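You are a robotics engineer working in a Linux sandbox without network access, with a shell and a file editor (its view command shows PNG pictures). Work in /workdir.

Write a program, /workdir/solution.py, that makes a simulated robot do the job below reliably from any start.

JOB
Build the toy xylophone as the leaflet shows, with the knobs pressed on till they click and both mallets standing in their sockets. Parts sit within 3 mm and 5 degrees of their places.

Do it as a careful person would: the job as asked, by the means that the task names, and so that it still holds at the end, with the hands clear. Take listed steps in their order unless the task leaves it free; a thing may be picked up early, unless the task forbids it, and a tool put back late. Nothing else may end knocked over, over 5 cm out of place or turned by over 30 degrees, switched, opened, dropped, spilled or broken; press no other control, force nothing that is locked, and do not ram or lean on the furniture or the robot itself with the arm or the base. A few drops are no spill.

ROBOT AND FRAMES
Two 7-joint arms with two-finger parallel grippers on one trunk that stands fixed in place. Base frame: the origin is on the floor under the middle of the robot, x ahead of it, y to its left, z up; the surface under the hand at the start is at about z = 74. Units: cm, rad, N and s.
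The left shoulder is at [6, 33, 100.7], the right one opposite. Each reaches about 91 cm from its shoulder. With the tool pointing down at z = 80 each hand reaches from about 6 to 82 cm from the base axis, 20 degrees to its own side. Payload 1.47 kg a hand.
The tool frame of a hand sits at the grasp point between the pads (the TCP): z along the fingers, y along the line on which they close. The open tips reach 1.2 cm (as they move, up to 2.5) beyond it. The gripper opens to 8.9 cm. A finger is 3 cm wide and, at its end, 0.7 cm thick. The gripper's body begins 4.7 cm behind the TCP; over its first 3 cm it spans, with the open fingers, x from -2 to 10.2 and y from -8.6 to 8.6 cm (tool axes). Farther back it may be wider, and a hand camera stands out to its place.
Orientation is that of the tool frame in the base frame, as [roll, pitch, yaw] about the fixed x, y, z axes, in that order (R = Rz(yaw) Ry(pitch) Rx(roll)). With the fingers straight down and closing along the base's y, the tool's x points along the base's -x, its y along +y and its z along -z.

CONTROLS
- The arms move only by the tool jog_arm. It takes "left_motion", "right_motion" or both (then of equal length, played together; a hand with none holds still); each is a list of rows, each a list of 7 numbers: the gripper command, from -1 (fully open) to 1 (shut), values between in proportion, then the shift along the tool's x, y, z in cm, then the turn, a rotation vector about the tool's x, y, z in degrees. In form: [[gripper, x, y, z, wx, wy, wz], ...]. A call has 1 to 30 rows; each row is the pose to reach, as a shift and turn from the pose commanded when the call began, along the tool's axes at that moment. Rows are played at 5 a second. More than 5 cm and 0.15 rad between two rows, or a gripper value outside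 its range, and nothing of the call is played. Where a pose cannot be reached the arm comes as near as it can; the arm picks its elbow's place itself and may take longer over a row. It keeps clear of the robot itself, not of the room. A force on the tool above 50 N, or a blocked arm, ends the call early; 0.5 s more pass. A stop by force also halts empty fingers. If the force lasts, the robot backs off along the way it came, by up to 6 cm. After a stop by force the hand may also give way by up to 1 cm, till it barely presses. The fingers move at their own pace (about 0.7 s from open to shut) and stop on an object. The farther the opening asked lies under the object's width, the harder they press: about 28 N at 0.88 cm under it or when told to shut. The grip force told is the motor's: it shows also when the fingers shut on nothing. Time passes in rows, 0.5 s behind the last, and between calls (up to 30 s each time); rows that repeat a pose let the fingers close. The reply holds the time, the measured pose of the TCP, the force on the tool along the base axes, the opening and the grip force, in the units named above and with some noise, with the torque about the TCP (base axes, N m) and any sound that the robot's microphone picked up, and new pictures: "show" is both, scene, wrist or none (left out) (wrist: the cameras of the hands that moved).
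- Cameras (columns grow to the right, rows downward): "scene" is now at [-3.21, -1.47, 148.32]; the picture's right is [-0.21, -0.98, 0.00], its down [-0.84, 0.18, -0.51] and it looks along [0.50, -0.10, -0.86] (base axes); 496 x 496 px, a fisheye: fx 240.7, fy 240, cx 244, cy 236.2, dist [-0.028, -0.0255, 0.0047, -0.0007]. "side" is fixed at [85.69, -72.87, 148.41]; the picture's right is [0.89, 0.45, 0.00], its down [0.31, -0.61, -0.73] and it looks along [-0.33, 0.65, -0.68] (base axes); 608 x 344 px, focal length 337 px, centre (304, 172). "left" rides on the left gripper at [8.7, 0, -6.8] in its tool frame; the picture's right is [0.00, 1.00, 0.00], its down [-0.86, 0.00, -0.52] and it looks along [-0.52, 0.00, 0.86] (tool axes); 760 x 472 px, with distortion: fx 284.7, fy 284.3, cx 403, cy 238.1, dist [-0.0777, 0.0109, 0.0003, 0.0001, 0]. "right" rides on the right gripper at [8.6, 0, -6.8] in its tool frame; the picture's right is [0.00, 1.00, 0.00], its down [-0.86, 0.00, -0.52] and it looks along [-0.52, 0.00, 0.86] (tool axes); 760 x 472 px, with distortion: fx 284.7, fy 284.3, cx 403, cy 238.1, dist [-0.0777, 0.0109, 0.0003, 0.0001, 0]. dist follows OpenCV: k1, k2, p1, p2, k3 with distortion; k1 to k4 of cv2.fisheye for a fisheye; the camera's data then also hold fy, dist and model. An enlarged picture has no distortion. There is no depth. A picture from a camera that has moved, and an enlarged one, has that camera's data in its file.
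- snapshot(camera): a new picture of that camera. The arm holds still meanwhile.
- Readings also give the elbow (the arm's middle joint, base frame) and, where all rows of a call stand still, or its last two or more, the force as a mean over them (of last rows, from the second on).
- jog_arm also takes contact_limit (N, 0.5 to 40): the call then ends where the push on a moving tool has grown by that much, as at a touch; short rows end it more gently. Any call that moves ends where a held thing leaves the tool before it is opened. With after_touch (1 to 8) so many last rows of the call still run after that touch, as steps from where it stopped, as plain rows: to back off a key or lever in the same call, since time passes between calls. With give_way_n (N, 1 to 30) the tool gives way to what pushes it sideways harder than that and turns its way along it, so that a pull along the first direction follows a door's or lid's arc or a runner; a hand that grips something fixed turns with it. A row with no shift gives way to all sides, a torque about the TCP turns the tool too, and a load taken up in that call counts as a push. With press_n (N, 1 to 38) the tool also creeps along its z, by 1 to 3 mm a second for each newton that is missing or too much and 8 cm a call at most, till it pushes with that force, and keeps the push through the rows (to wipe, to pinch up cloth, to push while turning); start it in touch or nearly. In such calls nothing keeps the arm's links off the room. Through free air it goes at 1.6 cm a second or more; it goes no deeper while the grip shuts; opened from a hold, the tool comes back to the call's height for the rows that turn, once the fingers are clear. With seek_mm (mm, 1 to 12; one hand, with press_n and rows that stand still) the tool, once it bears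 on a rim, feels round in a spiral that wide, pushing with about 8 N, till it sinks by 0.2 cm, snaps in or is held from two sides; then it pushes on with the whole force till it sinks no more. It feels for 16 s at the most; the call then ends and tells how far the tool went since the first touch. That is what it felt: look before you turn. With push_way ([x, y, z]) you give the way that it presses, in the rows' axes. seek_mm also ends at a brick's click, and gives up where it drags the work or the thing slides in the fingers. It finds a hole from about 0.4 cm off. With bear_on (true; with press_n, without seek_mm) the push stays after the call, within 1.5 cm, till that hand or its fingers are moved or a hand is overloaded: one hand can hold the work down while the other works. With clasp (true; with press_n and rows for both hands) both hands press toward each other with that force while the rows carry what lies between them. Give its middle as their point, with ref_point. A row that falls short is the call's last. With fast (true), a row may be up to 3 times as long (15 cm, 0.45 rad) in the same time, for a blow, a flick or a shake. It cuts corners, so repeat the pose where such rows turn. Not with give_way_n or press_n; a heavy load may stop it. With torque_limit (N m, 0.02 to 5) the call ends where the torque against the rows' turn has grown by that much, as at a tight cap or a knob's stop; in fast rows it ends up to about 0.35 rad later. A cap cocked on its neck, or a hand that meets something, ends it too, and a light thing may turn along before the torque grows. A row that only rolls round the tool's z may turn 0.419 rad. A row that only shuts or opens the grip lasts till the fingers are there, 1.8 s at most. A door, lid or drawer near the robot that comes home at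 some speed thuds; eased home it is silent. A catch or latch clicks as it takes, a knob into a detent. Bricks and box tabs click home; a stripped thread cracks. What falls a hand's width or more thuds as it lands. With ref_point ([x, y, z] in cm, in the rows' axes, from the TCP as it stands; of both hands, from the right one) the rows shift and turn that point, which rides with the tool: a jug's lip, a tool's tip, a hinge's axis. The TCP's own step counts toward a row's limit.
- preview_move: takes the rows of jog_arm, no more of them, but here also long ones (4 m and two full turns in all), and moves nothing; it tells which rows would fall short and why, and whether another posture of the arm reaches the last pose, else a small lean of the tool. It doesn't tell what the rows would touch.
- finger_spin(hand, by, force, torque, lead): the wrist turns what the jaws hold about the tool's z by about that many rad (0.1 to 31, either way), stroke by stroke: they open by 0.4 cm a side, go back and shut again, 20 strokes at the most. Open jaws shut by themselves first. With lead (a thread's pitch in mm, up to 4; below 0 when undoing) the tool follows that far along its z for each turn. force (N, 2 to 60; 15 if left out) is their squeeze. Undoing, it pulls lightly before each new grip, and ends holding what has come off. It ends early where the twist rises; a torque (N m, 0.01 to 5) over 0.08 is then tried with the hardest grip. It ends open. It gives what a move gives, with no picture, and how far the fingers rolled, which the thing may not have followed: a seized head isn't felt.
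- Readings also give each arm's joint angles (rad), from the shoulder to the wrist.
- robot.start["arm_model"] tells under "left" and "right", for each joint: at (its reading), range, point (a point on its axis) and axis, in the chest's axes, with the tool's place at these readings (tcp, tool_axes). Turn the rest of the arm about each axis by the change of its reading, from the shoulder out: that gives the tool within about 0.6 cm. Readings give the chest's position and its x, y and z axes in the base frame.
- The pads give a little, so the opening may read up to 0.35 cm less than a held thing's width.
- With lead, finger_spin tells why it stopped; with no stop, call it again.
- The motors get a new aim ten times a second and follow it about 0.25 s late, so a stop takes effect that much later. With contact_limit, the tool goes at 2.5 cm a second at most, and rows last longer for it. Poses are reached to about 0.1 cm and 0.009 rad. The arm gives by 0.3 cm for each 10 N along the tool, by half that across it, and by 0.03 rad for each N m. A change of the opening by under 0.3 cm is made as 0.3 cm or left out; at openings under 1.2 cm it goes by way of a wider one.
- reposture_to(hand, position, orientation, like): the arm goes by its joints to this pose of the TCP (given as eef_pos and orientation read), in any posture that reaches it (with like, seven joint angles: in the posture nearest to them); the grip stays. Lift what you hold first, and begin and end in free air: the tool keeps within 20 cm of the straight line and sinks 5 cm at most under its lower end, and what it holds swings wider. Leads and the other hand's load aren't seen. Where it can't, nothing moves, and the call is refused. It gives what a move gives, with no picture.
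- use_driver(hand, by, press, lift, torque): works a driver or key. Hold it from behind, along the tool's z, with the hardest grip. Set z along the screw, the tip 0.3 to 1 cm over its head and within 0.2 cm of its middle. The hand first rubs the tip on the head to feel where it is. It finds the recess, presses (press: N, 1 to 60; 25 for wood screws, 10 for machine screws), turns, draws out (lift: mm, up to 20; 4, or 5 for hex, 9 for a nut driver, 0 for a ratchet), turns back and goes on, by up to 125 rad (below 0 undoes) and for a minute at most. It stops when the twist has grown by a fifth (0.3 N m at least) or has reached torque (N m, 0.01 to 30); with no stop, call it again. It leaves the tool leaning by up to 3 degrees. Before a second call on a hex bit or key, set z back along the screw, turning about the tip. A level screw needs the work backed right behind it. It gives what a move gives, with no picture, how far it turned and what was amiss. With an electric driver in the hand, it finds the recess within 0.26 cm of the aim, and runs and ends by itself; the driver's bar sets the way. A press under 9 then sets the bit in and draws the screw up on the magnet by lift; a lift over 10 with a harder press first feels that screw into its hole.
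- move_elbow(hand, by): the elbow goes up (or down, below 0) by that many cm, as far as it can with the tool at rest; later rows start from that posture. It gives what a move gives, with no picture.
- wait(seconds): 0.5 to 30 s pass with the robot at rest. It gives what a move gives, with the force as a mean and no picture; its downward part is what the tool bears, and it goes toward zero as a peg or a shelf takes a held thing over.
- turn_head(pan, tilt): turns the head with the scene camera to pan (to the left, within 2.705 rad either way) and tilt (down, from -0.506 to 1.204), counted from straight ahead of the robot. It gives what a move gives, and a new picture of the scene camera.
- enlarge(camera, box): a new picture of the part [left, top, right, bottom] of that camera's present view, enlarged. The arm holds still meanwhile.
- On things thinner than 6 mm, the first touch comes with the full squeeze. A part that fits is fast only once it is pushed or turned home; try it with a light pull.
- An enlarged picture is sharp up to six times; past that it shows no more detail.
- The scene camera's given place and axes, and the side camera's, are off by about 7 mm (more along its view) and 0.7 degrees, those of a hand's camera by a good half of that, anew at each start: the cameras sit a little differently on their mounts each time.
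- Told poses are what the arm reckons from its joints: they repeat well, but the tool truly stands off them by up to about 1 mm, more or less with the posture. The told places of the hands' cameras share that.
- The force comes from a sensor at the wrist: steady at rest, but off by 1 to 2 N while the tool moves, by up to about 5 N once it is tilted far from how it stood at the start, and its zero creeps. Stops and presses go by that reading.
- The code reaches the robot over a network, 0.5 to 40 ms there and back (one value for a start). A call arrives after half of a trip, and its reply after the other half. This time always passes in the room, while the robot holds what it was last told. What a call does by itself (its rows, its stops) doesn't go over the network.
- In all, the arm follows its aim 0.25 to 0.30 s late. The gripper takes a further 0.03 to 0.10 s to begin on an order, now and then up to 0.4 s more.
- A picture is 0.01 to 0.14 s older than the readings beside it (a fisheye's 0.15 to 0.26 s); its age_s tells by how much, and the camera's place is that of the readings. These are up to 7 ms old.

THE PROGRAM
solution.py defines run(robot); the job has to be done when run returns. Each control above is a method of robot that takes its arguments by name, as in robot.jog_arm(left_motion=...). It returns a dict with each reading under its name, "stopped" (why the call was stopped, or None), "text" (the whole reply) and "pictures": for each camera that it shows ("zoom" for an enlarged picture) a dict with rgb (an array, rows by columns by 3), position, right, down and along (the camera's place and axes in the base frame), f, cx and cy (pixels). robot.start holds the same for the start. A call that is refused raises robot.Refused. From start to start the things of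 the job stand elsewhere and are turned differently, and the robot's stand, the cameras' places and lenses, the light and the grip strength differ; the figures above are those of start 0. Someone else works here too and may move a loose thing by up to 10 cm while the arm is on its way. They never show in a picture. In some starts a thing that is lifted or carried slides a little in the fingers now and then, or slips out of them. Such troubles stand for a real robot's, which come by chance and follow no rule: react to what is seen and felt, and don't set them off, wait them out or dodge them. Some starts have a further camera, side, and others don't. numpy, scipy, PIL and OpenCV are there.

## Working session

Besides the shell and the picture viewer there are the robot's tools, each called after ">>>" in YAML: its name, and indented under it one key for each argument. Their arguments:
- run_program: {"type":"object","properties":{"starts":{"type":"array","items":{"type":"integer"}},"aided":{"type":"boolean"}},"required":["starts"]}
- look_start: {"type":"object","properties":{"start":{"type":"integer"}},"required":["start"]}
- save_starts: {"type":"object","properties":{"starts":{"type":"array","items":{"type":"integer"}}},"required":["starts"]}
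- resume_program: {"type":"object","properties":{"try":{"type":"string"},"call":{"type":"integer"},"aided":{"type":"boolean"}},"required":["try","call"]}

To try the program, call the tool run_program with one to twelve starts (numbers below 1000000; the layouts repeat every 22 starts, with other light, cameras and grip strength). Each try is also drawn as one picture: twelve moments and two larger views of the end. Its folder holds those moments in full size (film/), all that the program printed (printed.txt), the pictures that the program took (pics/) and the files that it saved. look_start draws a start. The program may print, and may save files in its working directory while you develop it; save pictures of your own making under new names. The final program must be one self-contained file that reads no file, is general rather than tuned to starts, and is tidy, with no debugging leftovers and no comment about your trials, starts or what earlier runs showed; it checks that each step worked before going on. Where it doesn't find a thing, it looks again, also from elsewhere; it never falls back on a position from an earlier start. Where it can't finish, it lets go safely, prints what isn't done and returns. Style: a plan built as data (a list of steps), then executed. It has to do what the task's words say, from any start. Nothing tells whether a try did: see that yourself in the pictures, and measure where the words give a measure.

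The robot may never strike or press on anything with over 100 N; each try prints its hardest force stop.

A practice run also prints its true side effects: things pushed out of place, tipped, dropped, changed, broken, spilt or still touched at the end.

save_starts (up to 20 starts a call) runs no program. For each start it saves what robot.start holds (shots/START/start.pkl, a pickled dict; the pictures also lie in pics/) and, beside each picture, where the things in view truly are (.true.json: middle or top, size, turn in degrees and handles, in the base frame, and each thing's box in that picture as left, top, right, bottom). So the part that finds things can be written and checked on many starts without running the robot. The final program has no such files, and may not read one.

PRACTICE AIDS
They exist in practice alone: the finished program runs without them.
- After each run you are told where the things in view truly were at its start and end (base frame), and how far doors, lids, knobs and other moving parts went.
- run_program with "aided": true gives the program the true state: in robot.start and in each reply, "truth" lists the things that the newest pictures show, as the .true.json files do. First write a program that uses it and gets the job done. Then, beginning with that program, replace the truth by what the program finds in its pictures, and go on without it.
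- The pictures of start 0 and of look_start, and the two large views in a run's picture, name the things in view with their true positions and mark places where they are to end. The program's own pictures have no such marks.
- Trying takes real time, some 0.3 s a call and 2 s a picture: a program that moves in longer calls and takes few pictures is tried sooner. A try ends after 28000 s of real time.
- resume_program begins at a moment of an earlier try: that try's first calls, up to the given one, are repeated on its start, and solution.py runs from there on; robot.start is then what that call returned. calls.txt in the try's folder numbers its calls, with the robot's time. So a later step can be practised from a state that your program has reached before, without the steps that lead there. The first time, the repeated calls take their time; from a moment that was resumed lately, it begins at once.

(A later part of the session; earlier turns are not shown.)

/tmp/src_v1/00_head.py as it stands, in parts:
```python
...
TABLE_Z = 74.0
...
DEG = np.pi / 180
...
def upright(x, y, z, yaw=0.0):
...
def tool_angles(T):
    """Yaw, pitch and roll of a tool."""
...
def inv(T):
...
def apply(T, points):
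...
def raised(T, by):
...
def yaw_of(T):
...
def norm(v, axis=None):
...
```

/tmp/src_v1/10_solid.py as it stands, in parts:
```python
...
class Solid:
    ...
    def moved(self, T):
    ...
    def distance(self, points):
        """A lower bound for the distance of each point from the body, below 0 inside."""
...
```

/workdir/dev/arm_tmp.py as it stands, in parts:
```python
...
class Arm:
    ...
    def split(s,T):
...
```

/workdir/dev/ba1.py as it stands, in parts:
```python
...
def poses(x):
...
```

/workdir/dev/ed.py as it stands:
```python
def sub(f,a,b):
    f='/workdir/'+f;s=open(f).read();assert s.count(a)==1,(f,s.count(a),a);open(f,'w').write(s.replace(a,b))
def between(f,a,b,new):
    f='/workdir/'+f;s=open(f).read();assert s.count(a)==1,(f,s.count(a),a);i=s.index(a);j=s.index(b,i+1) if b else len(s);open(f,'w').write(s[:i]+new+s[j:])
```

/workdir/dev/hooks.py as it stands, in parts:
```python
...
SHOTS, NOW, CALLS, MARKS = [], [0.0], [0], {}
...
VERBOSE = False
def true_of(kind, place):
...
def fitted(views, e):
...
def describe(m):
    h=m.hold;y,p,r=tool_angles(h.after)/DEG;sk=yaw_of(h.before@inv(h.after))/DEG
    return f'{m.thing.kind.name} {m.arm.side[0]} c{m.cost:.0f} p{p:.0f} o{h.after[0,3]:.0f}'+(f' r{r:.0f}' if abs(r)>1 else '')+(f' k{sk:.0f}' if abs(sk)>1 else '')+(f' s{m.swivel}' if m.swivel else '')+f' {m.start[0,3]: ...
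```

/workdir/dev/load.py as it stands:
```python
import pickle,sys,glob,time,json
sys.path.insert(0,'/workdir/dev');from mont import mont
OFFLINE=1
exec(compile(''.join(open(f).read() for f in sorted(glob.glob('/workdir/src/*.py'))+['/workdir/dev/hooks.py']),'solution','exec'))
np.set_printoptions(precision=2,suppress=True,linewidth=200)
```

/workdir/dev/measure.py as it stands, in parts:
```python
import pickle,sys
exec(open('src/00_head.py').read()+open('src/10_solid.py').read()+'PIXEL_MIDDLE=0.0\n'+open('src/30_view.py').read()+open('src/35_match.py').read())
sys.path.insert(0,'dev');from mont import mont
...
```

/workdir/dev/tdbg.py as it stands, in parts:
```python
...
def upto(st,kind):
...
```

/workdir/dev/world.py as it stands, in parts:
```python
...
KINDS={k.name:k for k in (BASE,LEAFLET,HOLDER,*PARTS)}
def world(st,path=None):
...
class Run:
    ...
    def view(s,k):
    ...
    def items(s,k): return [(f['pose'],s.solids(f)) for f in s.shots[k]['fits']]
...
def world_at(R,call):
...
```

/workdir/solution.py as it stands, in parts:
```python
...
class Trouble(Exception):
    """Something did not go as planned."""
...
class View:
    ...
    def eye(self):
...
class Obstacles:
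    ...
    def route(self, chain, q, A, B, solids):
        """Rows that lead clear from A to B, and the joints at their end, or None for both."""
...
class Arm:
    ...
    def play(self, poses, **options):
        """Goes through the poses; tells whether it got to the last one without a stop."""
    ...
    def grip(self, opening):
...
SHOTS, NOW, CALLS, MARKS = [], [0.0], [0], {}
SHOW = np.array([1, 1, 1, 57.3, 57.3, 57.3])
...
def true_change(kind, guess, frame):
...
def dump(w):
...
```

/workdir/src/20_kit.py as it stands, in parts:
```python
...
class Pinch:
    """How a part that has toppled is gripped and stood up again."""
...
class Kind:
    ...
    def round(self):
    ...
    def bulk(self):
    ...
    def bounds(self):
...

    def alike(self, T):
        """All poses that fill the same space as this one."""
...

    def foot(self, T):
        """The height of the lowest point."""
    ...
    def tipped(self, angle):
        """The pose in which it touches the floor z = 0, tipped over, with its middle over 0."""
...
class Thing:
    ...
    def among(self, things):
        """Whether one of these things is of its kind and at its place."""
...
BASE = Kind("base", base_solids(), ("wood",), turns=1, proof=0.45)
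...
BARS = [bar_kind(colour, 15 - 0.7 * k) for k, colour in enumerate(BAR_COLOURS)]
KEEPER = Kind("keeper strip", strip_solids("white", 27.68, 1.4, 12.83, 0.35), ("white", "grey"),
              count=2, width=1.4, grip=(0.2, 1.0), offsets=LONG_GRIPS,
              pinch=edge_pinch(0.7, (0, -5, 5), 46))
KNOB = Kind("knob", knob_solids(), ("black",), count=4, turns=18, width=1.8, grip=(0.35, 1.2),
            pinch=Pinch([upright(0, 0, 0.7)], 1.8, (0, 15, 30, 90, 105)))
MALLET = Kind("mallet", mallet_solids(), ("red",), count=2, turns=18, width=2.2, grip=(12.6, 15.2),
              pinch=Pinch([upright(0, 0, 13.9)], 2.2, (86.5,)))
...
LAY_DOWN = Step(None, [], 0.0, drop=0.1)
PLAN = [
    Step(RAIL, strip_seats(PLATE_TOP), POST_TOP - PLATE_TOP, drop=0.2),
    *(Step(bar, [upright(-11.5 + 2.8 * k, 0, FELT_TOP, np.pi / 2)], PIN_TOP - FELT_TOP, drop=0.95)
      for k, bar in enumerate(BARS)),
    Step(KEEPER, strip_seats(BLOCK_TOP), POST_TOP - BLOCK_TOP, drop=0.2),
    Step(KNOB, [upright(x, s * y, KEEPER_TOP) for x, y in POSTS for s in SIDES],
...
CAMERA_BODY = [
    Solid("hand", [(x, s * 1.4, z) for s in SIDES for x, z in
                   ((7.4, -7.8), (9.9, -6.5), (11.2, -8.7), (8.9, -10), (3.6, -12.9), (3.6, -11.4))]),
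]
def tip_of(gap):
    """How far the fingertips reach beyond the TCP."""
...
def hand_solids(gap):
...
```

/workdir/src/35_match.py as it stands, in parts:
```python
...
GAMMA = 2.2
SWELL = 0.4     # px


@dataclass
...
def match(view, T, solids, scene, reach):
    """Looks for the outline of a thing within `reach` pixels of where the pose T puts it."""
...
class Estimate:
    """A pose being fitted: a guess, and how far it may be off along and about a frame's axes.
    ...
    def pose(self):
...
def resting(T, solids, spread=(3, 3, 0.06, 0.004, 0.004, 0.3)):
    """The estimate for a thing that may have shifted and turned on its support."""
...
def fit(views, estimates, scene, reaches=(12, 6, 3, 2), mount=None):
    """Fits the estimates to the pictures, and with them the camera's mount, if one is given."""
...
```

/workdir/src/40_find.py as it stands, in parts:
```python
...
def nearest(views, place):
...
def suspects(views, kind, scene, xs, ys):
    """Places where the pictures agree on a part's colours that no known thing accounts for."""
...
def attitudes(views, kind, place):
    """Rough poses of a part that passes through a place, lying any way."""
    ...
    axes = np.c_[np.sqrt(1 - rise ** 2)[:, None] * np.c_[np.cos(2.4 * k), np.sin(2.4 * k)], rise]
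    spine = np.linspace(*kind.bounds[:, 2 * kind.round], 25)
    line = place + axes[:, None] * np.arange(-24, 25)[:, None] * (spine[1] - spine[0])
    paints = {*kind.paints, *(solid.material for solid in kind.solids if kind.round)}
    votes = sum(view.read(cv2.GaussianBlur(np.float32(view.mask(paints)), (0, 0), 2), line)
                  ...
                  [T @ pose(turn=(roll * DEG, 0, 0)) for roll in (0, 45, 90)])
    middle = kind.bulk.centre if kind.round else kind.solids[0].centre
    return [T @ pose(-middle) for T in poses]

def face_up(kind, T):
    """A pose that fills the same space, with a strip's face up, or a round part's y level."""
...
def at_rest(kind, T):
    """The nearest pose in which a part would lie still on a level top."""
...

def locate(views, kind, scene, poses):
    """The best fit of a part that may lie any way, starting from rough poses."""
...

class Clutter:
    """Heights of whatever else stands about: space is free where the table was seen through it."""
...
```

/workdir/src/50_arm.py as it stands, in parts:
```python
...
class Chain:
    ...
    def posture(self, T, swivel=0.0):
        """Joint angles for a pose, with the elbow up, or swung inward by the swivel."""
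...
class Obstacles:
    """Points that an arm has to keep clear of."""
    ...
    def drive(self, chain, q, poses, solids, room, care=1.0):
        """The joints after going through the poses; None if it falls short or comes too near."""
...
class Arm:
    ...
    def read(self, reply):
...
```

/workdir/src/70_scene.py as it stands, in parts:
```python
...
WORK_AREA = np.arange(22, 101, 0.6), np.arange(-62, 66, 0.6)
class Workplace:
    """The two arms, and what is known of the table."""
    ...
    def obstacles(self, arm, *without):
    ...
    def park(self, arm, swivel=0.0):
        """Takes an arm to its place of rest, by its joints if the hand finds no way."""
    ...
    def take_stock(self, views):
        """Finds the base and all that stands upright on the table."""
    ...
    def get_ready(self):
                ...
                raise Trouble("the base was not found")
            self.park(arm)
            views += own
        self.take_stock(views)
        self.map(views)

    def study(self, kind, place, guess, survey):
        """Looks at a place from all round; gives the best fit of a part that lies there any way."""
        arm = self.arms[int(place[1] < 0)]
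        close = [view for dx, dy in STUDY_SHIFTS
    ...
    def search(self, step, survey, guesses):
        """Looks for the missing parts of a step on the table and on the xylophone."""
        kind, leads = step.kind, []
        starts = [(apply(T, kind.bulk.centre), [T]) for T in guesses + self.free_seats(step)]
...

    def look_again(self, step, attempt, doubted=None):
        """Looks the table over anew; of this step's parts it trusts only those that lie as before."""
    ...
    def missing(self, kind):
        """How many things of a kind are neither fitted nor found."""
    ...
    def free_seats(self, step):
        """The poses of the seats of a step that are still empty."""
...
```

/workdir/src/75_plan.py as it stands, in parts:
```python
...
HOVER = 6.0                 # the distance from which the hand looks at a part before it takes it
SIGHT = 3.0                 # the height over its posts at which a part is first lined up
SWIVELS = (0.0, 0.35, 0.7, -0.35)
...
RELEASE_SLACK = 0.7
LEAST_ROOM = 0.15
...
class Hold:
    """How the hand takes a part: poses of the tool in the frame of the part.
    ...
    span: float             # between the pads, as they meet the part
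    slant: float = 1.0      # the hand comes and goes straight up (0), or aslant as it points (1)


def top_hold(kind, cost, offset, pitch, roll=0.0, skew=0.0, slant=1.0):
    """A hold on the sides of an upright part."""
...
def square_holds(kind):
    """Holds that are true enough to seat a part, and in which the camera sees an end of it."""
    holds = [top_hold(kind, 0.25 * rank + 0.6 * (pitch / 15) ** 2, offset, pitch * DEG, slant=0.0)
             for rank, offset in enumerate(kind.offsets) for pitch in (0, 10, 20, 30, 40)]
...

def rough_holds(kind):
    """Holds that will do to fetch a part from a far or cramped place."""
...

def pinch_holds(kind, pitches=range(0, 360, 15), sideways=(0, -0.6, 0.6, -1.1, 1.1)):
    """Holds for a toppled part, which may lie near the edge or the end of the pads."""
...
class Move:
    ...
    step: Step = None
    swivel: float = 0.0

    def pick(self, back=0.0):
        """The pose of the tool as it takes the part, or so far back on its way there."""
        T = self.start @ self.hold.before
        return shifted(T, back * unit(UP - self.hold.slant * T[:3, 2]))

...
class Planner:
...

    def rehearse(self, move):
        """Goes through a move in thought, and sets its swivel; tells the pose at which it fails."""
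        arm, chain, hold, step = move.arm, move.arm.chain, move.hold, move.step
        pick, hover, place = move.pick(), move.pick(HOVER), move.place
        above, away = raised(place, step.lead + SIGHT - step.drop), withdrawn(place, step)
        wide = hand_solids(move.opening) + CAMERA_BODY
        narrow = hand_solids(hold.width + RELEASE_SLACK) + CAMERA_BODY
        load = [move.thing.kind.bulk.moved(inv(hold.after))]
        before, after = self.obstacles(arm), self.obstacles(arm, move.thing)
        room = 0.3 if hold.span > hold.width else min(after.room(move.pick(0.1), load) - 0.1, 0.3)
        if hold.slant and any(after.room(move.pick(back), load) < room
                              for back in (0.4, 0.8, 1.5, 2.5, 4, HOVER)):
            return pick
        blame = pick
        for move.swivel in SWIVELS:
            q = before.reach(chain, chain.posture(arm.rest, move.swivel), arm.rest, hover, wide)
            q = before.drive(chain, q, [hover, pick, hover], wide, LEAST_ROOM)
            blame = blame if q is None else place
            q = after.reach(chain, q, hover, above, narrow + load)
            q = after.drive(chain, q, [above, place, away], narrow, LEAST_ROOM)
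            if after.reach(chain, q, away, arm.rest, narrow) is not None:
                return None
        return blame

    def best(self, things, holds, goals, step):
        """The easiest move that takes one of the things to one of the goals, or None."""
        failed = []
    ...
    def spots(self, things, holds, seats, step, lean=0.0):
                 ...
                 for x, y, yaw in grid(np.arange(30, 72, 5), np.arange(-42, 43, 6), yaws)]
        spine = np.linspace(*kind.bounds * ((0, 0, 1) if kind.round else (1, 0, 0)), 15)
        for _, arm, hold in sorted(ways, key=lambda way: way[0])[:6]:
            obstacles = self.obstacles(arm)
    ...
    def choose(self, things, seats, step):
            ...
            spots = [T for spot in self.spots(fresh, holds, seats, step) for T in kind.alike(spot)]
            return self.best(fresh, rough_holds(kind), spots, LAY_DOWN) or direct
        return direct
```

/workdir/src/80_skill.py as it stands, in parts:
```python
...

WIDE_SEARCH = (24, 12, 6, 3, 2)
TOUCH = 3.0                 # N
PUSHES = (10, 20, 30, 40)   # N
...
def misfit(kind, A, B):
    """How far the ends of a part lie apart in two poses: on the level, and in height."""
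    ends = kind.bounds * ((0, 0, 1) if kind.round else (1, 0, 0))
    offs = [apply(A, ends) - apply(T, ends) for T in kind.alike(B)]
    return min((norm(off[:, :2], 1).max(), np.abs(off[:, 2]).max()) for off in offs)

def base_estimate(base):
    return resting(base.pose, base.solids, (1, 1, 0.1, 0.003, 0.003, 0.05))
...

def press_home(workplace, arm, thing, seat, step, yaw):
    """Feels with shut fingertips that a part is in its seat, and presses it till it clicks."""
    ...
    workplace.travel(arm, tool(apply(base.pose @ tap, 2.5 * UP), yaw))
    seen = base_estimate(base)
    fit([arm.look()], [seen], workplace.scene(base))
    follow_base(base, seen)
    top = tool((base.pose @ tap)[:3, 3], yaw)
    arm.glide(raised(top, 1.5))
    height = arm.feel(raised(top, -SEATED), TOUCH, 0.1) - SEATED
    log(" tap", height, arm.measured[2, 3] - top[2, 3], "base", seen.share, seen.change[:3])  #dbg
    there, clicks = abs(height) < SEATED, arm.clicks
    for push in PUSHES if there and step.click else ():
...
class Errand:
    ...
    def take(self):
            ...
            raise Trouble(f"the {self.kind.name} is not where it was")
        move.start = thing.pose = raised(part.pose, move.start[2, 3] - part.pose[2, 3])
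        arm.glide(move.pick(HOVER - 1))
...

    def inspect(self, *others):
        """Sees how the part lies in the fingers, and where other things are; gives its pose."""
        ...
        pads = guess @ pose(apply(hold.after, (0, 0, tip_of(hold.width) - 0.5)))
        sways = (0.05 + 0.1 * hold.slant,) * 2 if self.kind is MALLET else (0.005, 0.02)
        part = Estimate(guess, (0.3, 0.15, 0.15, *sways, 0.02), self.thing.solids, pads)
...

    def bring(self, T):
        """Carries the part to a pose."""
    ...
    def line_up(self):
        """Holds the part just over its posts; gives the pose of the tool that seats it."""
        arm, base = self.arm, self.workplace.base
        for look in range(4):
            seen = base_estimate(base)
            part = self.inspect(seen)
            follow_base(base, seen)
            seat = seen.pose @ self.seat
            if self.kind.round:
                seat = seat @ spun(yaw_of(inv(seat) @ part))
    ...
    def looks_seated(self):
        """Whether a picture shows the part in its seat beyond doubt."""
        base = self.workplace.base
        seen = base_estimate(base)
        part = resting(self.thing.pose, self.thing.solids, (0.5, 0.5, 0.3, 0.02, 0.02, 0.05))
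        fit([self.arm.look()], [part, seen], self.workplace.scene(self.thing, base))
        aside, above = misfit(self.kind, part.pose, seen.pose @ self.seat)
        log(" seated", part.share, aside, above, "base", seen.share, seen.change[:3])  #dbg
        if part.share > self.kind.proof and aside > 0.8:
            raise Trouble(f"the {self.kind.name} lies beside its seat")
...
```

View /workdir/dev/a.png

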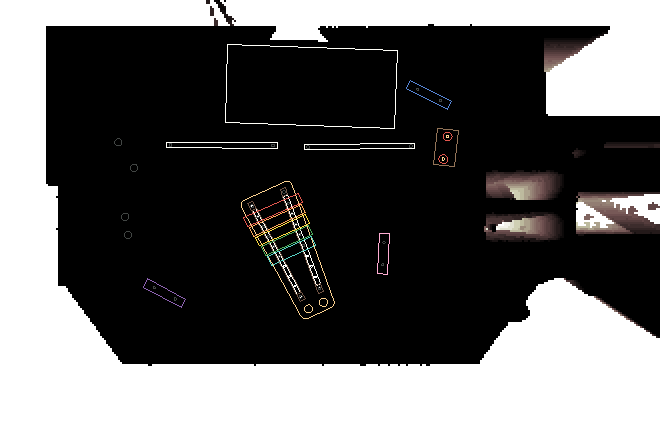

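```bash
cd /workdir && cat > /tmp/e.py <<'EOF'
exec(open('/workdir/dev/ed.py').read())
f='src/75_plan.py'
sub(f,'''    slant: float = 1.0      # the hand comes and goes straight up (0), or aslant as it points (1)


def top_hold(kind, cost, offset, pitch, roll=0.0, skew=0.0, slant=1.0):''','''    slants: tuple = (0, 1)  # the hand may come and go straight up (0), or aslant as it points (1)


def top_hold(kind, cost, offset, pitch, roll=0.0, skew=0.0, slants=Hold.slants):''')
sub(f,'''                slant)
''','''                slants)
''')
sub(f,"pitch * DEG, slant=0.0)","pitch * DEG, slants=(0,))")
between(f,'def rough_holds','def pinch_holds','''def rough_holds(kind, dice=None):
    """Holds that will do to fetch a part from a far or cramped place; dice scatter them."""
    holds = []
    rolls = (0,) if kind.round else (0, 10, -10, 18, -18)[:5 if kind.width < 2 else 3]
    skews = (0,) if kind.round else (0, 12, -12, 24, -24, 36, -36, 48, -48)
    for angles in itertools.product(range(-20, 61, 10), rolls, skews):
        pitch, roll, skew = angles + (dice.uniform(-5, 5, 3) if dice else np.zeros(3))
        reach = max(kind.bounds[1, 0] - 1.1 - kind.width / 2 * abs(np.tan(skew * DEG)), 0)
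        cost = (pitch / 35) ** 2 + abs(roll) / 4 + (abs(skew) / 10) ** 1.3
        holds += [top_hold(kind, cost + abs(offset) / 4, offset, *np.radians([pitch, roll, skew]))
                  for offset in np.linspace(-reach, reach, 2 * int(reach / 1.5) + 1)]
    return holds


''')
sub(f,'''    swivel: float = 0.0

''','''    swivel: float = 0.0
    slant: float = 0.0

''')
sub(f,'self.hold.slant * T','self.slant * T')
between(f,'''    def rehearse(''','''    def best(''','''    def rehearse(self, move):
        """Goes through a move in thought and sets its details; tells the pose at which it fails."""
        arm, chain, hold, step = move.arm, move.arm.chain, move.hold, move.step
        pick, place = move.pick(), move.place
        above, away = raised(place, step.lead + SIGHT - step.drop), withdrawn(place, step)
        wide = hand_solids(move.opening) + CAMERA_BODY
        narrow = hand_solids(hold.width + RELEASE_SLACK) + CAMERA_BODY
        load = [move.thing.kind.bulk.moved(inv(hold.after))]
        before, after = self.obstacles(arm), self.obstacles(arm, move.thing)
        room = 0.3 if hold.span > hold.width else min(after.room(move.pick(0.1), load) - 0.1, 0.3)
        blame = pick
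        for move.slant, move.swivel in itertools.product(hold.slants, SWIVELS):
            lift = [move.pick(back) for back in (0.4, 0.8, 1.5, 2.5, 4, HOVER)]
            if any(before.room(T, wide) < LEAST_ROOM or after.room(T, load) < room for T in lift):
                continue
            hover = lift[-1]
            q = before.reach(chain, chain.posture(arm.rest, move.swivel), arm.rest, hover, wide)
            q = before.drive(chain, q, [hover, pick, hover], wide, LEAST_ROOM)
            blame = blame if q is None else place
            q = after.reach(chain, q, hover, above, narrow + load)
            q = after.drive(chain, q, [above, place, away], narrow, LEAST_ROOM)
            if after.reach(chain, q, away, arm.rest, narrow) is not None:
                return None
        return blame

''')
sub(f,'''            return self.best(fresh, rough_holds(kind), spots, LAY_DOWN) or direct
        return direct''','''            for dice in [None] + [self.dice] * 3 * (direct is None):
                if move := self.best(fresh, rough_holds(kind, dice), spots, LAY_DOWN):
                    return move
        return direct''')
sub('src/80_skill.py','(0.05 + 0.1 * hold.slant,) * 2','(0.05 if self.thing.tidy else 0.15,) * 2')
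sub('src/80_skill.py','''        move.start = thing.pose = raised(''','''        move.start = raised(''')
sub('dev/hooks.py',"+(f' s{m.swivel}' if m.swivel else '')","+(f' s{m.swivel}' if m.swivel else '')+(' slant' if m.slant else '')")
EOF
python3 /tmp/e.py
cat > dev/tresc.py <<'EOF'
exec(open('/workdir/dev/tdbg.py').read().split("if __name__")[0])
log=lambda *a:None
rng=np.random.default_rng(int(sys.argv[1]));WS=[0,1,2,3,4,5,6,7,8,9,10,11,12,13,15,16,18,20]
def d(m):
    if not m: return 'NONE'
    a=tool_angles(m.pick())/DEG;b=tool_angles(m.place)/DEG
    return f'{m.arm.side[0]} c{m.cost:.0f} p{a[1]:.0f}/{a[2]:.0f}>{b[1]:.0f}/{b[2]:.0f} lean{np.arccos(m.goal[2,2])/DEG:.0f}'+('' if m.step is LAY_DOWN else ' SEAT')
for name,lean in (('rail',90),('teal bar',90),('keeper strip',90),('knob',90),('knob',180),('mallet',86.5)):
  if len(sys.argv)>3 and name not in sys.argv[3]: continue
  kind=KINDS[name]
  for i in range(int(sys.argv[2])):
    st=rng.choice(WS);w,s=upto(st,kind);th=[t for t in w.things if t.kind is kind];t=th[0];w.things.remove(t)
    ob=Obstacles(np.concatenate([x.skin for x in w.things]+[w.clutter_points]))
    for _ in range(200):
        p=t.place+(w.base.place-t.place)*rng.random()+rng.normal(0,4,3)
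        T=upright(*p[:2],TABLE_Z,rng.random()*6.28)@kind.tipped(lean*DEG)
        if ob.room(raised(T,.05),[kind.bulk])>0.5: break
    t.pose=T;w.things.append(t);out=[];t0=time.time()
    for k in range(4):
        m=Planner(w).choose([t],w.free_seats(s),s);out.append(d(m))
        if not m or m.step is not LAY_DOWN: break
        t.pose=at_rest(kind,m.goal@pose()) if kind is MALLET else at_rest(kind,upright(*m.goal[:2,3],TABLE_Z,yaw_of(m.goal))) if np.arccos(m.goal[2,2])<60*DEG else at_rest(kind,m.goal)
    print(name,lean,st,p[:2].round(0),f'{time.time()-t0:.0f}s',' | '.join(out),flush=True)
EOF
(python3 dev/tplan.py 10 16 2 0 13 > /tmp/p1.txt 2>&1 & timeout 560 python3 dev/tresc.py 1 3 > /tmp/p2.txt 2>&1; wait); cat /tmp/p1.txt /tmp/p2.txt | cut -c1-300
```

```text
10 7s gree l c7 p20 o-2 | teal r c7 p10 o-0 | blue r c15 p20 o0 r-11 k-36 >45,-24
16 12s teal r c10 p40 o-5 k12 >40,0 | pink r c13 p29 o3 r12 k24 >35,-18 | knob l c7 p30 o-0
2 12s pink r c6 p30 o-2 >35,-6 8s
0 10s yell l c8 p39 o-1 r-13 k-12 >65,12 5s
13 5s 
rail 90 8 [65. -9.] 1s r c5 p-0/-0>60/-0 lean30 | l c3 p0/-0>0/-0 lean0 SEAT
rail 90 9 [ 67. -21.] 4s r c5 p-0/-0>60/-0 lean30 | l c3 p0/-0>0/-0 lean0 SEAT
rail 90 12 [56. 12.] 1s l c7 p60/0>-15/-0 lean15 | l c4 p0/-0>0/-0 lean0 SEAT
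teal bar 90 16 [ 69. -12.] 1s r c2 p0/-0>0/42 lean48 | l c6 p10/-0>10/-0 lean0 SEAT
teal bar 90 13 [ 66. -24.] 1s r c2 p0/-0>0/42 lean48 | r c6 p10/-0>10/-0 lean0 SEAT
teal bar 90 20 [ 48. -25.] 1s r c2 p0/-0>0/42 lean48 | r c6 p10/-0>10/-0 lean0 SEAT
keeper strip 90 3 [72. -5.] 1s r c3 p0/-0>0/44 lean46 | l c2 p0/-0>0/-0 lean0 SEAT
keeper strip 90 13 [69. -8.] 2s r c3 p0/-0>0/44 lean46 | l c2 p0/-0>0/-0 lean0 SEAT
keeper strip 90 11 [62. -1.] 2s r c3 p-0/-0>-0/-44 lean46 | l c2 p0/-0>0/-0 lean0 SEAT
knob 90 9 [54. 27.] 3s l c3 p60/0>-0/-0 lean30 | l c2 p0/-0>0/-0 lean0 SEAT
knob 90 11 [59. 13.] 3s NONE
knob 90 1 [62. 27.] 2s l c3 p0/-0>60/-0 lean30 | l c2 p0/-0>0/-0 lean0 SEAT
knob 180 15 [72. 15.] 10s l c4 p-15/0>60/0 lean105 | l c3 p0/-0>60/-0 lean30 | l c2 p0/-0>0/-0 lean0 SEAT
knob 180 13 [62. 29.] 7s l c3 p-15/0>60/0 lean105 | l c3 p0/-0>60/-0 lean30 | l c2 p0/-0>0/-0 lean0 SEAT
knob 180 2 [68. -2.] 15s r c4 p-15/0>60/0 lean105 | l c3 p0/-0>60/-0 lean30 | l c2 p0/-0>0/-0 lean0 SEAT
mallet 86.5 2 [ 67. -26.] 2s r c5 p3/-0>3/-0 lean86 | l c3 p42/0>-45/-0 lean0 SEAT
mallet 86.5 15 [ 62. -21.] 2s r c1 p-11/-0>-11/-0 lean86 | l c3 p42/0>-45/-0 lean0 SEAT
mallet 86.5 10 [63. -9.] 0s l c3 p42/0>-45/-0 lean0 SEAT
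```

```bash
cd /workdir && python3 - <<'EOF'
exec(open('/workdir/dev/ed.py').read())
sub('src/20_kit.py','''pinch=Pinch([upright(0, 0, 0.7)], 1.8, (0, 15, 30, 90, 105)))''','''pinch=Pinch([upright(0, 0, 0.7), pose((0, 0, 0.85), (np.pi / 2, 0, 0))], 1.8,
                        (0, 15, 30, 90, 105)))''')
EOF
cat > /tmp/t.py <<'EOF'
exec(open('/workdir/dev/world.py').read())
for r,k0,k1,kind in (('013_start14',66,75,BARS[5]),('013_start10',163,172,KNOB),('013_start10',193,202,KNOB),('013_start19',142,151,KNOB),('013_start19',198,207,KNOB),('013_start2',74,83,KEEPER),('013_start17',73,82,KEEPER),('013_start9',69,78,KEEPER)):
    R=Run(r);w=world_at(R,R.shots[k0]['call']);vs=[R.view(k) for k in range(k0,k1+1)];step=next(s for s in PLAN if s.kind is kind)
    print(r,{(tuple(t['centre']),t['tilt'],t['yaw']) for k in range(k0,k1+1) for t in R.shots[k]['truth'] if kind.name in t['name']})
    w.look_down=lambda *a:[];w.park=lambda *a:None;t0=time.time()
    w.take_stock(vs);new=[t for t in w.things if t.kind is kind];w.things=[t for t in w.things if t not in new];SHOTS[:]=[]
    w.search(step,vs,[t.pose for t in new]);print(f'{time.time()-t0:.0f}s',[(t.place,[np.round(misfit(kind,t.pose,s),2) for s in w.free_seats(step) if norm(s[:3,3]-t.place)<4]) for t in w.things if t.kind is kind])
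EOF
timeout 570 python3 /tmp/t.py 2>&1 | sed 's/array//g; s/np.float64//g; s/ \+/ /g' | cut -c1-330
```

```text
013_start14 {((54.3, -8.5, 78.1), 90, -153.0)}
[0|c0|s-1] stock ['blue bar'] base 0.9 []
[0|c0|s-1] leads [((0.93), ([54., -6., 77.])), ((0.88), ([54., -8., 78.])), ((0.39), ([ 64., -60., 79.])), ((0.25), ([ 84., -19., 79.])), ((0.19), ([83., -4., 78.]))]
[0|c0|s-1] study [53.74 -6.41 77.4 ] share 0.88 [54.4 -8.46 78.17] tilt 90.0 yaw 176.51 tidy False -
9s [(([54.4 , -8.46, 78.17]), [([2.75, 1.27])])]
013_start10 {((62.2, 8.8, 80.6), 0, -111.0), ((58.7, 16.8, 80.6), 0, -30.0)}
[0|c0|s-1] stock ['knob'] base 0.9 []
[0|c0|s-1] leads [((0.91), ([74., 50., 75.])), ((0.9), ([74., 50., 75.])), ((0.82), ([37., 5., 80.])), ((0.79), ([36., 5., 80.])), ((0.51), ([ 71., -62., 77.])), ((0.29), ([ 83., -62., 79.])), ((0.27), ([23., -3., 82.])), ((0.24), ([65., 66., 77.])), ((0.17), ([ 63., -48., 79.])), ((0.1), ([ 53., -54., 79.])), ((0.0), ([38., 0.,
[0|c0|s-1] study [74.42 50.44 74.72] share 0.91 [74.5 50.49 74.85] tilt 0.0 yaw -12.58 tidy True -
[0|c0|s-1] study [37.01 5.35 80.36] share 0.81 [36.99 5.25 80.56] tilt 32.64 yaw 117.24 tidy False -
13s [(([74.5 , 50.49, 74.85]), []), (([36.99, 5.25, 80.56]), [([1.26, 0.35])])]
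013_start10 {((62.2, 8.8, 80.6), 0, -111.0)}
[0|c0|s-1] stock [] base 0.9 [('knob', ([51.1, 23.8])), ('knob', ([ 52.5, -46.2]))]
[0|c0|s-1] leads [((0.85), ([51., 24., 75.])), ((0.84), ([37., 5., 80.])), ((0.82), ([51., 24., 75.])), ((0.74), ([36., 5., 80.])), ((0.47), ([ 70., -62., 77.])), ((0.3), ([81., 1., 79.])), ((0.28), ([22., -0., 82.])), ((0.25), ([ 62., -46., 80.])), ((0.22), ([ 64., -55., 77.])), ((0.22), ([82., 10., 81.])), ((0.21), ([ 53., -48
[0|c0|s-1] study [51. 23.84 74.79] share 0.91 [51.1 23.91 74.91] tilt 90.0 yaw -154.0 tidy False -
[0|c0|s-1] study [37.1 5.36 80.36] share 0.75 [36.82 5.22 79.62] tilt 148.81 yaw 18.81 tidy False -
15s [(([51.1 , 23.91, 74.91]), []), (([36.82, 5.22, 79.62]), [([1.25, 2.3 ])])]
013_start19 {((51.9, 4.0, 80.6), 0, 105.0)}
[0|c0|s-1] stock [] base 0.9 [('knob', ([ 33.1, -39.5]))]
[0|c0|s-1] leads [((0.91), ([88., 38., 75.])), ((0.91), ([88., 38., 75.])), ((0.86), ([ 33., -39., 75.])), ((0.85), ([ 33., -39., 75.])), ((0.43), ([ 63., -58., 78.])), ((0.3), ([64., 59., 74.])), ((0.25), ([64., 58., 75.])), ((0.23), ([ 53., -59., 78.])), ((0.22), ([23., -2., 81.])), ((0.2), ([22., 29., 79.])), ((0.06), ([ 33.,
[0|c0|s-1] study [88.21 38.11 74.57] share 0.91 [88.16 37.99 74.48] tilt 174.31 yaw 35.88 tidy False -
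[0|c0|s-1] study [ 33.1 -39.41 74.69] share 0.86 [ 33.14 -39.49 75.25] tilt 30.52 yaw 168.6 tidy False -
14s [(([88.16, 37.99, 74.48]), []), (([ 33.14, -39.49, 75.25]), [])]
013_start19 {((51.9, 3.9, 80.6), 0, 105.0), ((41.7, -18.4, 80.4), 167, 60.0)}
[0|c0|s-1] stock [] base 0.91 [('knob', ([ 39. , -22.6]))]
[0|c0|s-1] leads [((0.92), ([88., 38., 75.])), ((0.92), ([88., 38., 75.])), ((0.88), ([ 42., -19., 80.])), ((0.87), ([ 41., -19., 80.])), ((0.49), ([84., -4., 78.])), ((0.44), ([ 63., -53., 77.])), ((0.39), ([64., 59., 74.])), ((0.33), ([ 63., -59., 78.])), ((0.26), ([ 39., -23., 75.])), ((0.25), ([ 53., -59., 78.])), ((0.13), (
[0|c0|s-1] study [88.2 38.07 74.61] share 0.93 [88.15 37.98 74.5 ] tilt 174.3 yaw 64.56 tidy False -
[0|c0|s-1] study [ 41.53 -18.74 80.35] share 0.88 [ 41.51 -18.56 80.38] tilt 164.45 yaw 40.07 tidy False -
13s [(([88.15, 37.98, 74.5 ]), []), (([ 41.51, -18.56, 80.38]), [([1.33, 1.7 ])])]
013_start2 {((61.0, -2.0, 79.0), 0, 90.0), ((73.9, 11.6, 74.5), 0, -89.0)}
[0|c0|s-1] stock ['keeper strip'] base 0.79 [('mallet holder', ([ 72.4, -39. ])), ('mallet', ([ 74.9, -38.7])), ('mallet', ([ 69.4, -39.2]))]
[0|c0|s-1] leads [((0.93), ([61., -3., 79.])), ((0.92), ([61., -2., 79.])), ((0.92), ([ 62., -10., 73.])), ((0.87), ([74., 11., 75.])), ((0.86), ([74., 12., 75.])), ((0.56), ([62., -7., 73.])), ((0.38), ([60., 59., 78.])), ((0.36), ([ 83., -61., 81.])), ((0.2), ([ 61., -62., 75.])), ((0.16), ([ 65., -61., 81.])), ((0.16), ([54.,
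[0|c0|s-1] study [60.87 -3.02 79.1 ] share 0.93 [60.95 -2.07 79.18] tilt 0.0 yaw 90.31 tidy False -
[0|c0|s-1] study [73.67 11.25 74.71] share 0.87 [73.86 11.62 74.5 ] tilt 0.01 yaw -89.49 tidy True -
20s [(([60.95, -2.07, 79.18]), [([0.25, 0.18])]), (([73.86, 11.62, 74.5 ]), [])]
013_start17 {((74.5, 14.0, 74.5), 0, -91.0), ((53.6, -0.8, 79.0), 0, -87.0)}
[0|c0|s-1] stock ['keeper strip'] base 0.88 []
[0|c0|s-1] leads [((0.89), ([54., -2., 79.])), ((0.85), ([53., -1., 79.])), ((0.8), ([74., 14., 75.])), ((0.8), ([74., 14., 75.])), ((0.44), ([100., -45., 81.])), ((0.22), ([ 50., -53., 76.])), ((0.19), ([ 64., -53., 78.])), ((0.17), ([ 64., -61., 81.])), ((0.12), ([ 83., -61., 81.])), ((0.12), ([ 54., -61., 81.])), ((0.11), ([ 
[0|c0|s-1] study [53.54 -1.74 78.76] share 0.91 [53.58 -1.01 77.16] tilt 73.17 yaw -86.93 tidy False -
[0|c0|s-1] study [74.3 13.74 74.71] share 0.8 [74.46 13.95 74.5 ] tilt 0.01 yaw -90.39 tidy True -
19s [(([53.58, -1.01, 77.16]), [([0.89, 3.63])]), (([74.46, 13.95, 74.5 ]), [])]
013_start9 {((72.7, 12.9, 74.5), 0, -95.0), ((90.0, -32.4, 74.5), 0, -78.0)}
[0|c0|s-1] stock ['knob'] base 0.85 [('leaflet', ([87.7, 8.6]))]
[0|c0|s-1] leads [((0.88), ([73., 13., 75.])), ((0.87), ([73., 13., 75.])), ((0.8), ([ 86., -17., 79.])), ((0.77), ([ 90., -33., 75.])), ((0.7), ([ 90., -32., 76.])), ((0.41), ([ 82., -61., 81.])), ((0.33), ([100., -36., 81.])), ((0.3), ([44., -2., 79.])), ((0.22), ([ 64., -53., 78.])), ((0.17), ([ 65., -61., 81.])), ((0.12), ([
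[0|c0|s-1] study [72.68 12.85 74.8 ] share 0.88 [72.67 12.93 74.5 ] tilt 0.0 yaw -94.14 tidy True -
[0|c0|s-1] study [ 85.65 -17.03 79.16] share 0.8 [ 91.45 -35.09 72.26] tilt 49.06 yaw 106.88 tidy False -
22s [(([72.67, 12.93, 74.5 ]), []), (([ 91.45, -35.09, 72.26]), [])]
```

```bash
cd /workdir && cat > /tmp/e.py <<'EOF'
exec(open('/workdir/dev/ed.py').read())
f='src/40_find.py'
between(f,'def locate(','class Clutter','''def buried(kind, T, scene):
    """How deep a part in this pose would reach into the table or into other things."""
    points = apply(T, kind.solids[0].skin)
    return max(TABLE_Z - kind.foot(T), *(-solid.distance(apply(inv(U), points)).min()
                                         for U, solids in scene for solid in solids
                                         if solid.material not in ("steel", "black")))


def locate(views, kind, scene, poses):
    """The pose of a part that may lie any way, starting from rough poses, and how sure it is."""
    def judged(estimate, reaches, bonus):
        fit(views, [estimate], scene, reaches)
        T = estimate.pose
        whole = sum(match(view, T, kind.solids, [], 1).expected for view in views)
        merit = estimate.seen / (0.6 * estimate.expected + 0.4 * whole + 4)
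        if VERBOSE: log("   ", bonus, estimate.share, merit, buried(kind, T, scene), apply(T, kind.bulk.centre), "tilt", np.arccos(min(1, T[2, 2])) / DEG, yaw_of(T) / DEG)  #dbg
        return merit + bonus - max(buried(kind, T, scene) - 0.2, 0), face_up(kind, T)

    fits = [judged(Estimate(T, (1, 1, 1, 0.3, 0.3, 0.3), kind.solids, T @ pose(kind.bulk.centre)),
                   (20, 10, 5, 3, 2), -0.06) for T in poses]
    for T in [at_rest(kind, T) for T in poses[:1] + [T for merit, T in fits if merit > 0.2]]:
        rise = 0.01 if kind.foot(T) < TABLE_Z + 0.6 else 0.3
        fits.append(judged(resting(T, kind.solids, (1, 1, rise, 0.001, 0.001, 0.3)), (6, 3, 2), 0))
    return max(fits, key=lambda fitted: fitted[0])


''')
f='src/70_scene.py'
between(f,'''        kind, leads = step.kind, []''','''    def look_again(''','''        kind, scene, studied = step.kind, self.scene(), []
        starts = [(apply(T, kind.bulk.centre), [T]) for T in guesses + self.free_seats(step)]
        starts += [(place, attitudes(nearest(survey, place), kind, place))
                   for place in suspects(survey, kind, scene, *WORK_AREA)]
        leads = [locate(nearest(survey, place), kind, scene, poses) for place, poses in starts if poses]
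        leads.sort(key=lambda lead: -lead[0])
        log(" leads", *[f"{m:.2f}@{apply(T, kind.bulk.centre).round(0)}" for m, T in leads[:8]])  #dbg
        for merit, T in leads:
            if not self.missing(kind) or merit < 0.3 or len(studied) > kind.count:
                break
            rough = Thing(kind, T, kind.solids)
            if not rough.among(studied + self.things):
                studied.append(rough)
                merit, T = self.study(kind, rough.place, T, survey)
                thing = Thing(kind, T, kind.solids)
                log(" study", rough.place, "merit", merit, thing.place, "tilt", np.arccos(min(1, T[2, 2])) / DEG, "yaw", yaw_of(T) / DEG, "tidy", thing.tidy, true_of(kind, thing.place))  #dbg
                if merit > kind.proof and not thing.among(self.things):
                    self.things.append(thing)

''')
sub(f,'''    def study(self, kind, place, guess, survey):
        """Looks at a place from all round; gives the best fit of a part that lies there any way."""
        arm = self.arms[int(place[1] < 0)]''','''    def study(self, kind, guess, survey):
        """Looks at a part from all round, to locate it better."""
        place = apply(guess, kind.bulk.centre)
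        arm = self.arms[int(place[1] < 0)]''')
sub(f,'self.study(kind, rough.place, T, survey)','self.study(kind, T, survey)')
EOF
python3 /tmp/e.py; sed -i 's/^for r,k0,k1,kind in (\(.*\)):$/for r,k0,k1,kind in (\1)[int(sys.argv[1])::2]:/' /tmp/t.py
(timeout 570 python3 /tmp/t.py 0 > /tmp/p1.txt 2>&1 & timeout 570 python3 /tmp/t.py 1 >/tmp/p2.txt 2>&1; wait); cat /tmp/p1.txt /tmp/p2.txt | grep -v stock | sed 's/array//g; s/np.float64//g; s/ \+/ /g; s/\[0|c0|s-1\]//' | cut -c1-200
```

```text
013_start14 {((54.3, -8.5, 78.1), 90, -153.0)}
 leads 0.89@[54. -9. 78.] 0.86@[54. -8. 78.] 0.06@[ 63. -64. 75.] -1.63@[ 84. -20. 78.] -2.55@[84. -3. 77.]
 study [54.36 -8.58 77.8 ] merit 0.86 [54.4 -8.46 78.17] tilt 90.0 yaw 176.51 tidy False -
11s [(([54.4 , -8.46, 78.17]), [([2.75, 1.27])])]
013_start10 {((62.2, 8.8, 80.6), 0, -111.0)}
 leads 0.91@[51. 24. 75.] 0.82@[51. 24. 75.] 0.69@[37. 5. 80.] 0.66@[37. 5. 80.] 0.47@[ 71. -63. 76.] 0.24@[81. 0. 79.] 0.22@[23. -1. 81.] 0.19@[ 61. -46. 80.]
 study [51.1 23.91 74.91] merit 0.91 [51.11 23.9 74.91] tilt 90.0 yaw -144.22 tidy False -
 study [36.91 5.19 80.19] merit 0.64 [36.97 5.15 80.19] tilt 90.0 yaw -143.07 tidy False -
18s [(([51.11, 23.9 , 74.91]), []), (([36.97, 5.15, 80.19]), [([1.69, 1.01])])]
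013_start19 {((51.9, 3.9, 80.6), 0, 105.0), ((41.7, -18.4, 80.4), 167, 60.0)}
 leads 0.92@[88. 38. 75.] 0.92@[88. 38. 75.] 0.78@[ 42. -19. 81.] 0.72@[ 42. -19. 81.] 0.37@[ 63. -52. 78.] 0.31@[ 63. -58. 78.] 0.25@[ 53. -58. 78.] 0.24@[64. 59. 75.]
 study [88.2 38.06 74.85] merit 0.92 [88.21 38.06 74.85] tilt 0.0 yaw 47.42 tidy True -
 study [ 41.51 -18.71 80.59] merit 0.8 [ 41.57 -18.53 80.41] tilt 180.0 yaw -70.72 tidy False -
16s [(([88.21, 38.06, 74.85]), []), (([ 41.57, -18.53, 80.41]), [([1.18, 1.76])])]
013_start17 {((74.5, 14.0, 74.5), 0, -91.0), ((53.6, -0.8, 79.0), 0, -87.0)}
 leads 0.80@[74. 14. 74.] 0.80@[74. 14. 74.] 0.78@[54. -1. 79.] 0.78@[54. -1. 79.] 0.34@[ 99. -39. 81.] 0.21@[ 50. -58. 75.] 0.12@[ 78. -64. 78.] 0.11@[ 62. -65. 75.]
 study [74.46 13.95 74.5 ] merit 0.8 [74.46 13.95 74.5 ] tilt 0.01 yaw -90.39 tidy True -
 study [53.51 -0.85 79.16] merit 0.78 [53.51 -0.85 79.18] tilt 0.0 yaw -86.58 tidy False -
22s [(([74.46, 13.95, 74.5 ]), []), (([53.51, -0.85, 79.18]), [([0.34, 0.18])])]
013_start10 {((62.2, 8.8, 80.6), 0, -111.0), ((58.7, 16.8, 80.6), 0, -30.0)}
 leads 0.91@[74. 50. 75.] 0.90@[74. 50. 75.] 0.80@[37. 5. 80.] 0.74@[37. 5. 80.] 0.48@[ 71. -64. 76.] 0.27@[23. -4. 81.] 0.24@[ 84. -62. 79.] 0.19@[64. 67. 77.]
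 study [74.49 50.49 74.85] merit 0.91 [74.49 50.49 74.85] tilt 0.0 yaw -101.02 tidy True -
 study [37.17 5.13 80.24] merit 0.67 [37.16 5.1 80.23] tilt 90.0 yaw 28.39 tidy False -
18s [(([74.49, 50.49, 74.85]), []), (([37.16, 5.1 , 80.23]), [([1.95, 0.96])])]
013_start19 {((51.9, 4.0, 80.6), 0, 105.0)}
 leads 0.91@[88. 38. 75.] 0.91@[88. 38. 75.] 0.81@[ 33. -40. 75.] 0.79@[ 33. -39. 75.] 0.37@[ 63. -58. 77.] 0.27@[22. 29. 80.] 0.25@[64. 59. 75.] 0.23@[64. 59. 75.]
 study [88.23 38.03 74.85] merit 0.91 [88.23 38.03 74.85] tilt 0.0 yaw -150.36 tidy True -
 study [ 33.27 -39.51 74.85] merit 0.81 [ 33.29 -39.51 74.85] tilt 180.0 yaw 170.97 tidy False -
17s [(([88.23, 38.03, 74.85]), []), (([ 33.29, -39.51, 74.85]), [])]
013_start2 {((61.0, -2.0, 79.0), 0, 90.0), ((73.9, 11.6, 74.5), 0, -89.0)}
 leads 0.88@[61. -2. 79.] 0.87@[61. -2. 79.] 0.87@[74. 12. 75.] 0.87@[74. 12. 75.] 0.86@[61. -2. 79.] 0.20@[ 61. -67. 75.] 0.13@[ 77. -64. 77.] 0.10@[ 68. -55. 87.]
 study [60.94 -1.75 79.17] merit 0.88 [60.95 -1.75 79.17] tilt 90.0 yaw -89.72 tidy False -
 study [73.86 11.62 74.5 ] merit 0.87 [73.86 11.62 74.5 ] tilt 0.01 yaw -89.49 tidy True -
24s [(([60.95, -1.75, 79.17]), [([0.83, 0.67])]), (([73.86, 11.62, 74.5 ]), [])]
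013_start9 {((72.7, 12.9, 74.5), 0, -95.0), ((90.0, -32.4, 74.5), 0, -78.0)}
 leads 0.88@[73. 13. 75.] 0.87@[73. 13. 75.] 0.77@[ 90. -33. 75.] 0.31@[101. -24. 79.] 0.29@[43. -3. 79.] 0.06@[ 61. -64. 75.] 0.06@[ 61. -64. 75.] 0.04@[ 61. -69. 75.]
 study [72.67 12.93 74.5 ] merit 0.88 [72.67 12.93 74.5 ] tilt 0.0 yaw -94.14 tidy True -
 study [ 90.11 -32.62 74.5 ] merit 0.77 [ 90.11 -32.62 74.5 ] tilt 0.0 yaw 102.15 tidy True -
22s [(([72.67, 12.93, 74.5 ]), []), (([ 90.11, -32.62, 74.5 ]), [])]
```

```bash
cd /workdir && cat > /tmp/e.py <<'EOF'
exec(open('/workdir/dev/ed.py').read())
sub('src/20_kit.py','''    def alike(self, T):''','''    def spine(self, count, inset=0.0):
        """Points along its long axis, from end to end but for the inset."""
        axis = np.eye(3)[2 * self.round]
        half = np.ptp(self.bounds, axis=0) @ axis / 2 - inset
        middle = self.bulk.centre if self.round else self.solids[0].centre
        return middle + np.linspace(-half, half, count)[:, None] * axis

    def alike(self, T):''')
f='src/40_find.py'
sub(f,'''    spine = np.linspace(*kind.bounds[:, 2 * kind.round], 25)
    line = place + axes[:, None] * np.arange(-24, 25)[:, None] * (spine[1] - spine[0])
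''','''    spine = kind.spine(25)
    line = place + axes[:, None] * np.arange(-24, 25)[:, None] * norm(spine[1] - spine[0])
''')
sub(f,'''    middle = kind.bulk.centre if kind.round else kind.solids[0].centre
    return [T @ pose(-middle) for T in poses]''','''    return [T @ pose(-spine[12]) for T in poses]''')
sub(f,'''        fits.append(judged(resting(T, kind.solids, (1, 1, rise, 0.001, 0.001, 0.3)), (6, 3, 2), 0))
''','''        fits.append(judged(resting(T, kind.solids, (1, 1, rise, 0.001, 0.001, 0.3)), (6, 3, 2),
                           0.04 * (kind is KEEPER and T[2, 2] > 0.9)))
''')
sub('src/75_plan.py','''        spine = np.linspace(*kind.bounds * ((0, 0, 1) if kind.round else (1, 0, 0)), 15)
''','''        spine = kind.spine(15)
''')
sub('src/80_skill.py','''    ends = kind.bounds * ((0, 0, 1) if kind.round else (1, 0, 0))
''','''    ends = kind.spine(2, 0.85)
''')
sub('src/70_scene.py','''        self.park(arm)
        views = nearest(close + survey, place)
''','''        self.park(arm)
        if close and self.base.solids[0].distance(apply(inv(self.base.pose), place)) < 8:
            with contextlib.suppress(Trouble):
                self.sight_base(close)
        views = nearest(close + survey, place)
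''')
sub('src/70_scene.py','''    def study(self''','''    def sight_base(self, views, *parts, without=()):
        """Fits the base anew, and with it the estimates of some parts; gives its seen pose."""
        base = self.base
        seen = resting(base.pose, base.solids, (1, 1, 0.1, 0.003, 0.003, 0.05))
        fit(views, [*parts, seen], self.scene(base, *without), WIDE_SEARCH)
        log("  base", seen.share, seen.change[:3])  #dbg
        if seen.share < BASE.proof:
            raise Trouble("the base is not where it was")
        base.pose = upright(*seen.pose[:2, 3], TABLE_Z, yaw_of(seen.pose))
        return seen.pose

    def study(self''')
sub('src/35_match.py','''SWELL = 0.4     # px
''','''SWELL = 0.4     # px
WIDE_SEARCH = (24, 12, 6, 3, 2)
''')
f='src/80_skill.py'
sub(f,'''WIDE_SEARCH = (24, 12, 6, 3, 2)
''','')
between(f,'def base_estimate','def press_home','')
sub(f,'''    seen = base_estimate(base)
    fit([arm.look()], [seen], workplace.scene(base))
    follow_base(base, seen)
''','''    workplace.sight_base([arm.look()])
''')
sub(f,''', "base", seen.share, seen.change[:3])  #dbg
    there''',''')  #dbg
    there''')
between(f,'''    def inspect(self''','''    def bring(''','''    def inspect(self, with_base=False):
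        """Sees how the part lies in the fingers; gives its pose, and that of its seat."""
        workplace, hold, view = self.workplace, self.move.hold, self.arm.look()
        guess, base = view.tool @ inv(hold.after), workplace.base.pose
        pads = guess @ pose(apply(hold.after, (0, 0, tip_of(hold.width) - 0.5)))
        sways = (0.05 if self.thing.tidy else 0.15,) * 2 if self.kind is MALLET else (0.005, 0.02)
        part = Estimate(guess, (0.3, 0.15, 0.15, *sways, 0.02), self.thing.solids, pads)
        if with_base:
            base = workplace.sight_base([view], part, without=[self.thing])
        else:
            fit([view], [part], workplace.scene(self.thing), WIDE_SEARCH)
        log(" held", part.share, part.change[:6] * SHOW, "true", true_change(self.kind, guess, pads))  #dbg
        if not self.holding or part.share < self.kind.proof:
            raise Trouble(f"the {self.kind.name} is not in the fingers as it should be")
        self.held = inv(view.tool) @ part.pose
        return part.pose, base @ self.seat

''')
sub(f,'''        arm, base = self.arm, self.workplace.base
        for look in range(4):
            seen = base_estimate(base)
            part = self.inspect(seen)
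            follow_base(base, seen)
            seat = seen.pose @ self.seat
''','''        arm = self.arm
        for look in range(4):
            part, seat = self.inspect(with_base=True)
''')
between(f,'''        base = self.workplace.base
        seen = base_estimate(base)
        part = resting(self.thing.pose''','''        if part.share > self.kind.proof and aside''','''        part = resting(self.thing.pose, self.thing.solids, (0.5, 0.5, 0.3, 0.02, 0.02, 0.05))
        base = self.workplace.sight_base([self.arm.look()], part, without=[self.thing])
        aside, above = misfit(self.kind, part.pose, base @ self.seat)
        log(" seated", part.share, aside, above)  #dbg
''')
EOF
python3 /tmp/e.py
cat > dev/run_drop.py <<'EOF'
DROP = {"rail": 0.35, "bar": 0.12, "keeper": 0.3, "knob": 0.25, "mallet": 0.4}
_travel = Workplace.travel
def travel(self, arm, goal, held=None, load=()):
    if held is not None and not getattr(self, "calm", 0) > NOW[0] and RNG.random() < next(p for k, p in DROP.items() if k in held.kind.name):
        solids = hand_solids(max(arm.gap, arm.opening)) + CAMERA_BODY + list(load)
        rows, _ = self.obstacles(arm, held).route(arm.chain, arm.joints, arm.aim, goal, solids)
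        if rows:
            k = int(RNG.random() * len(rows) * 0.9) + 1
            log("DROP", held.kind.name, k, len(rows), rows[k - 1][:3, 3])
            arm.play(rows[:k]); arm.opening = arm.gap + 1.0; arm.play((rows[k:] + rows[-1:] * 2)[:2]); arm.play([arm.aim] * 2); arm.grip(0.0)
            self.calm = NOW[0] + 260
            raise Trouble("dropped on purpose")
    _travel(self, arm, goal, held, load)
Workplace.travel = travel
_run = run
def run(robot):
    global RNG
    RNG = np.random.default_rng(int(robot.start["pictures"]["left"]["rgb"].sum()))
    try: _run(robot)
    except Exception as t:
        import traceback; log(traceback.format_exc()); print("CRASH", repr(t))
    finally:
        pickle.dump(dict(shots=SHOTS, marks=MARKS), open("log.pkl", "wb"))
EOF
python3 -m pyflakes src/*.py 2>/dev/null | head -0; dev/build.sh dev/run_drop.py; python3 -m pyflakes solution.py 2>&1 | head; python3 dev/tplan.py 13
```

```text
1990 solution.py
python3.13: No module named pyflakes
13 4s 
```

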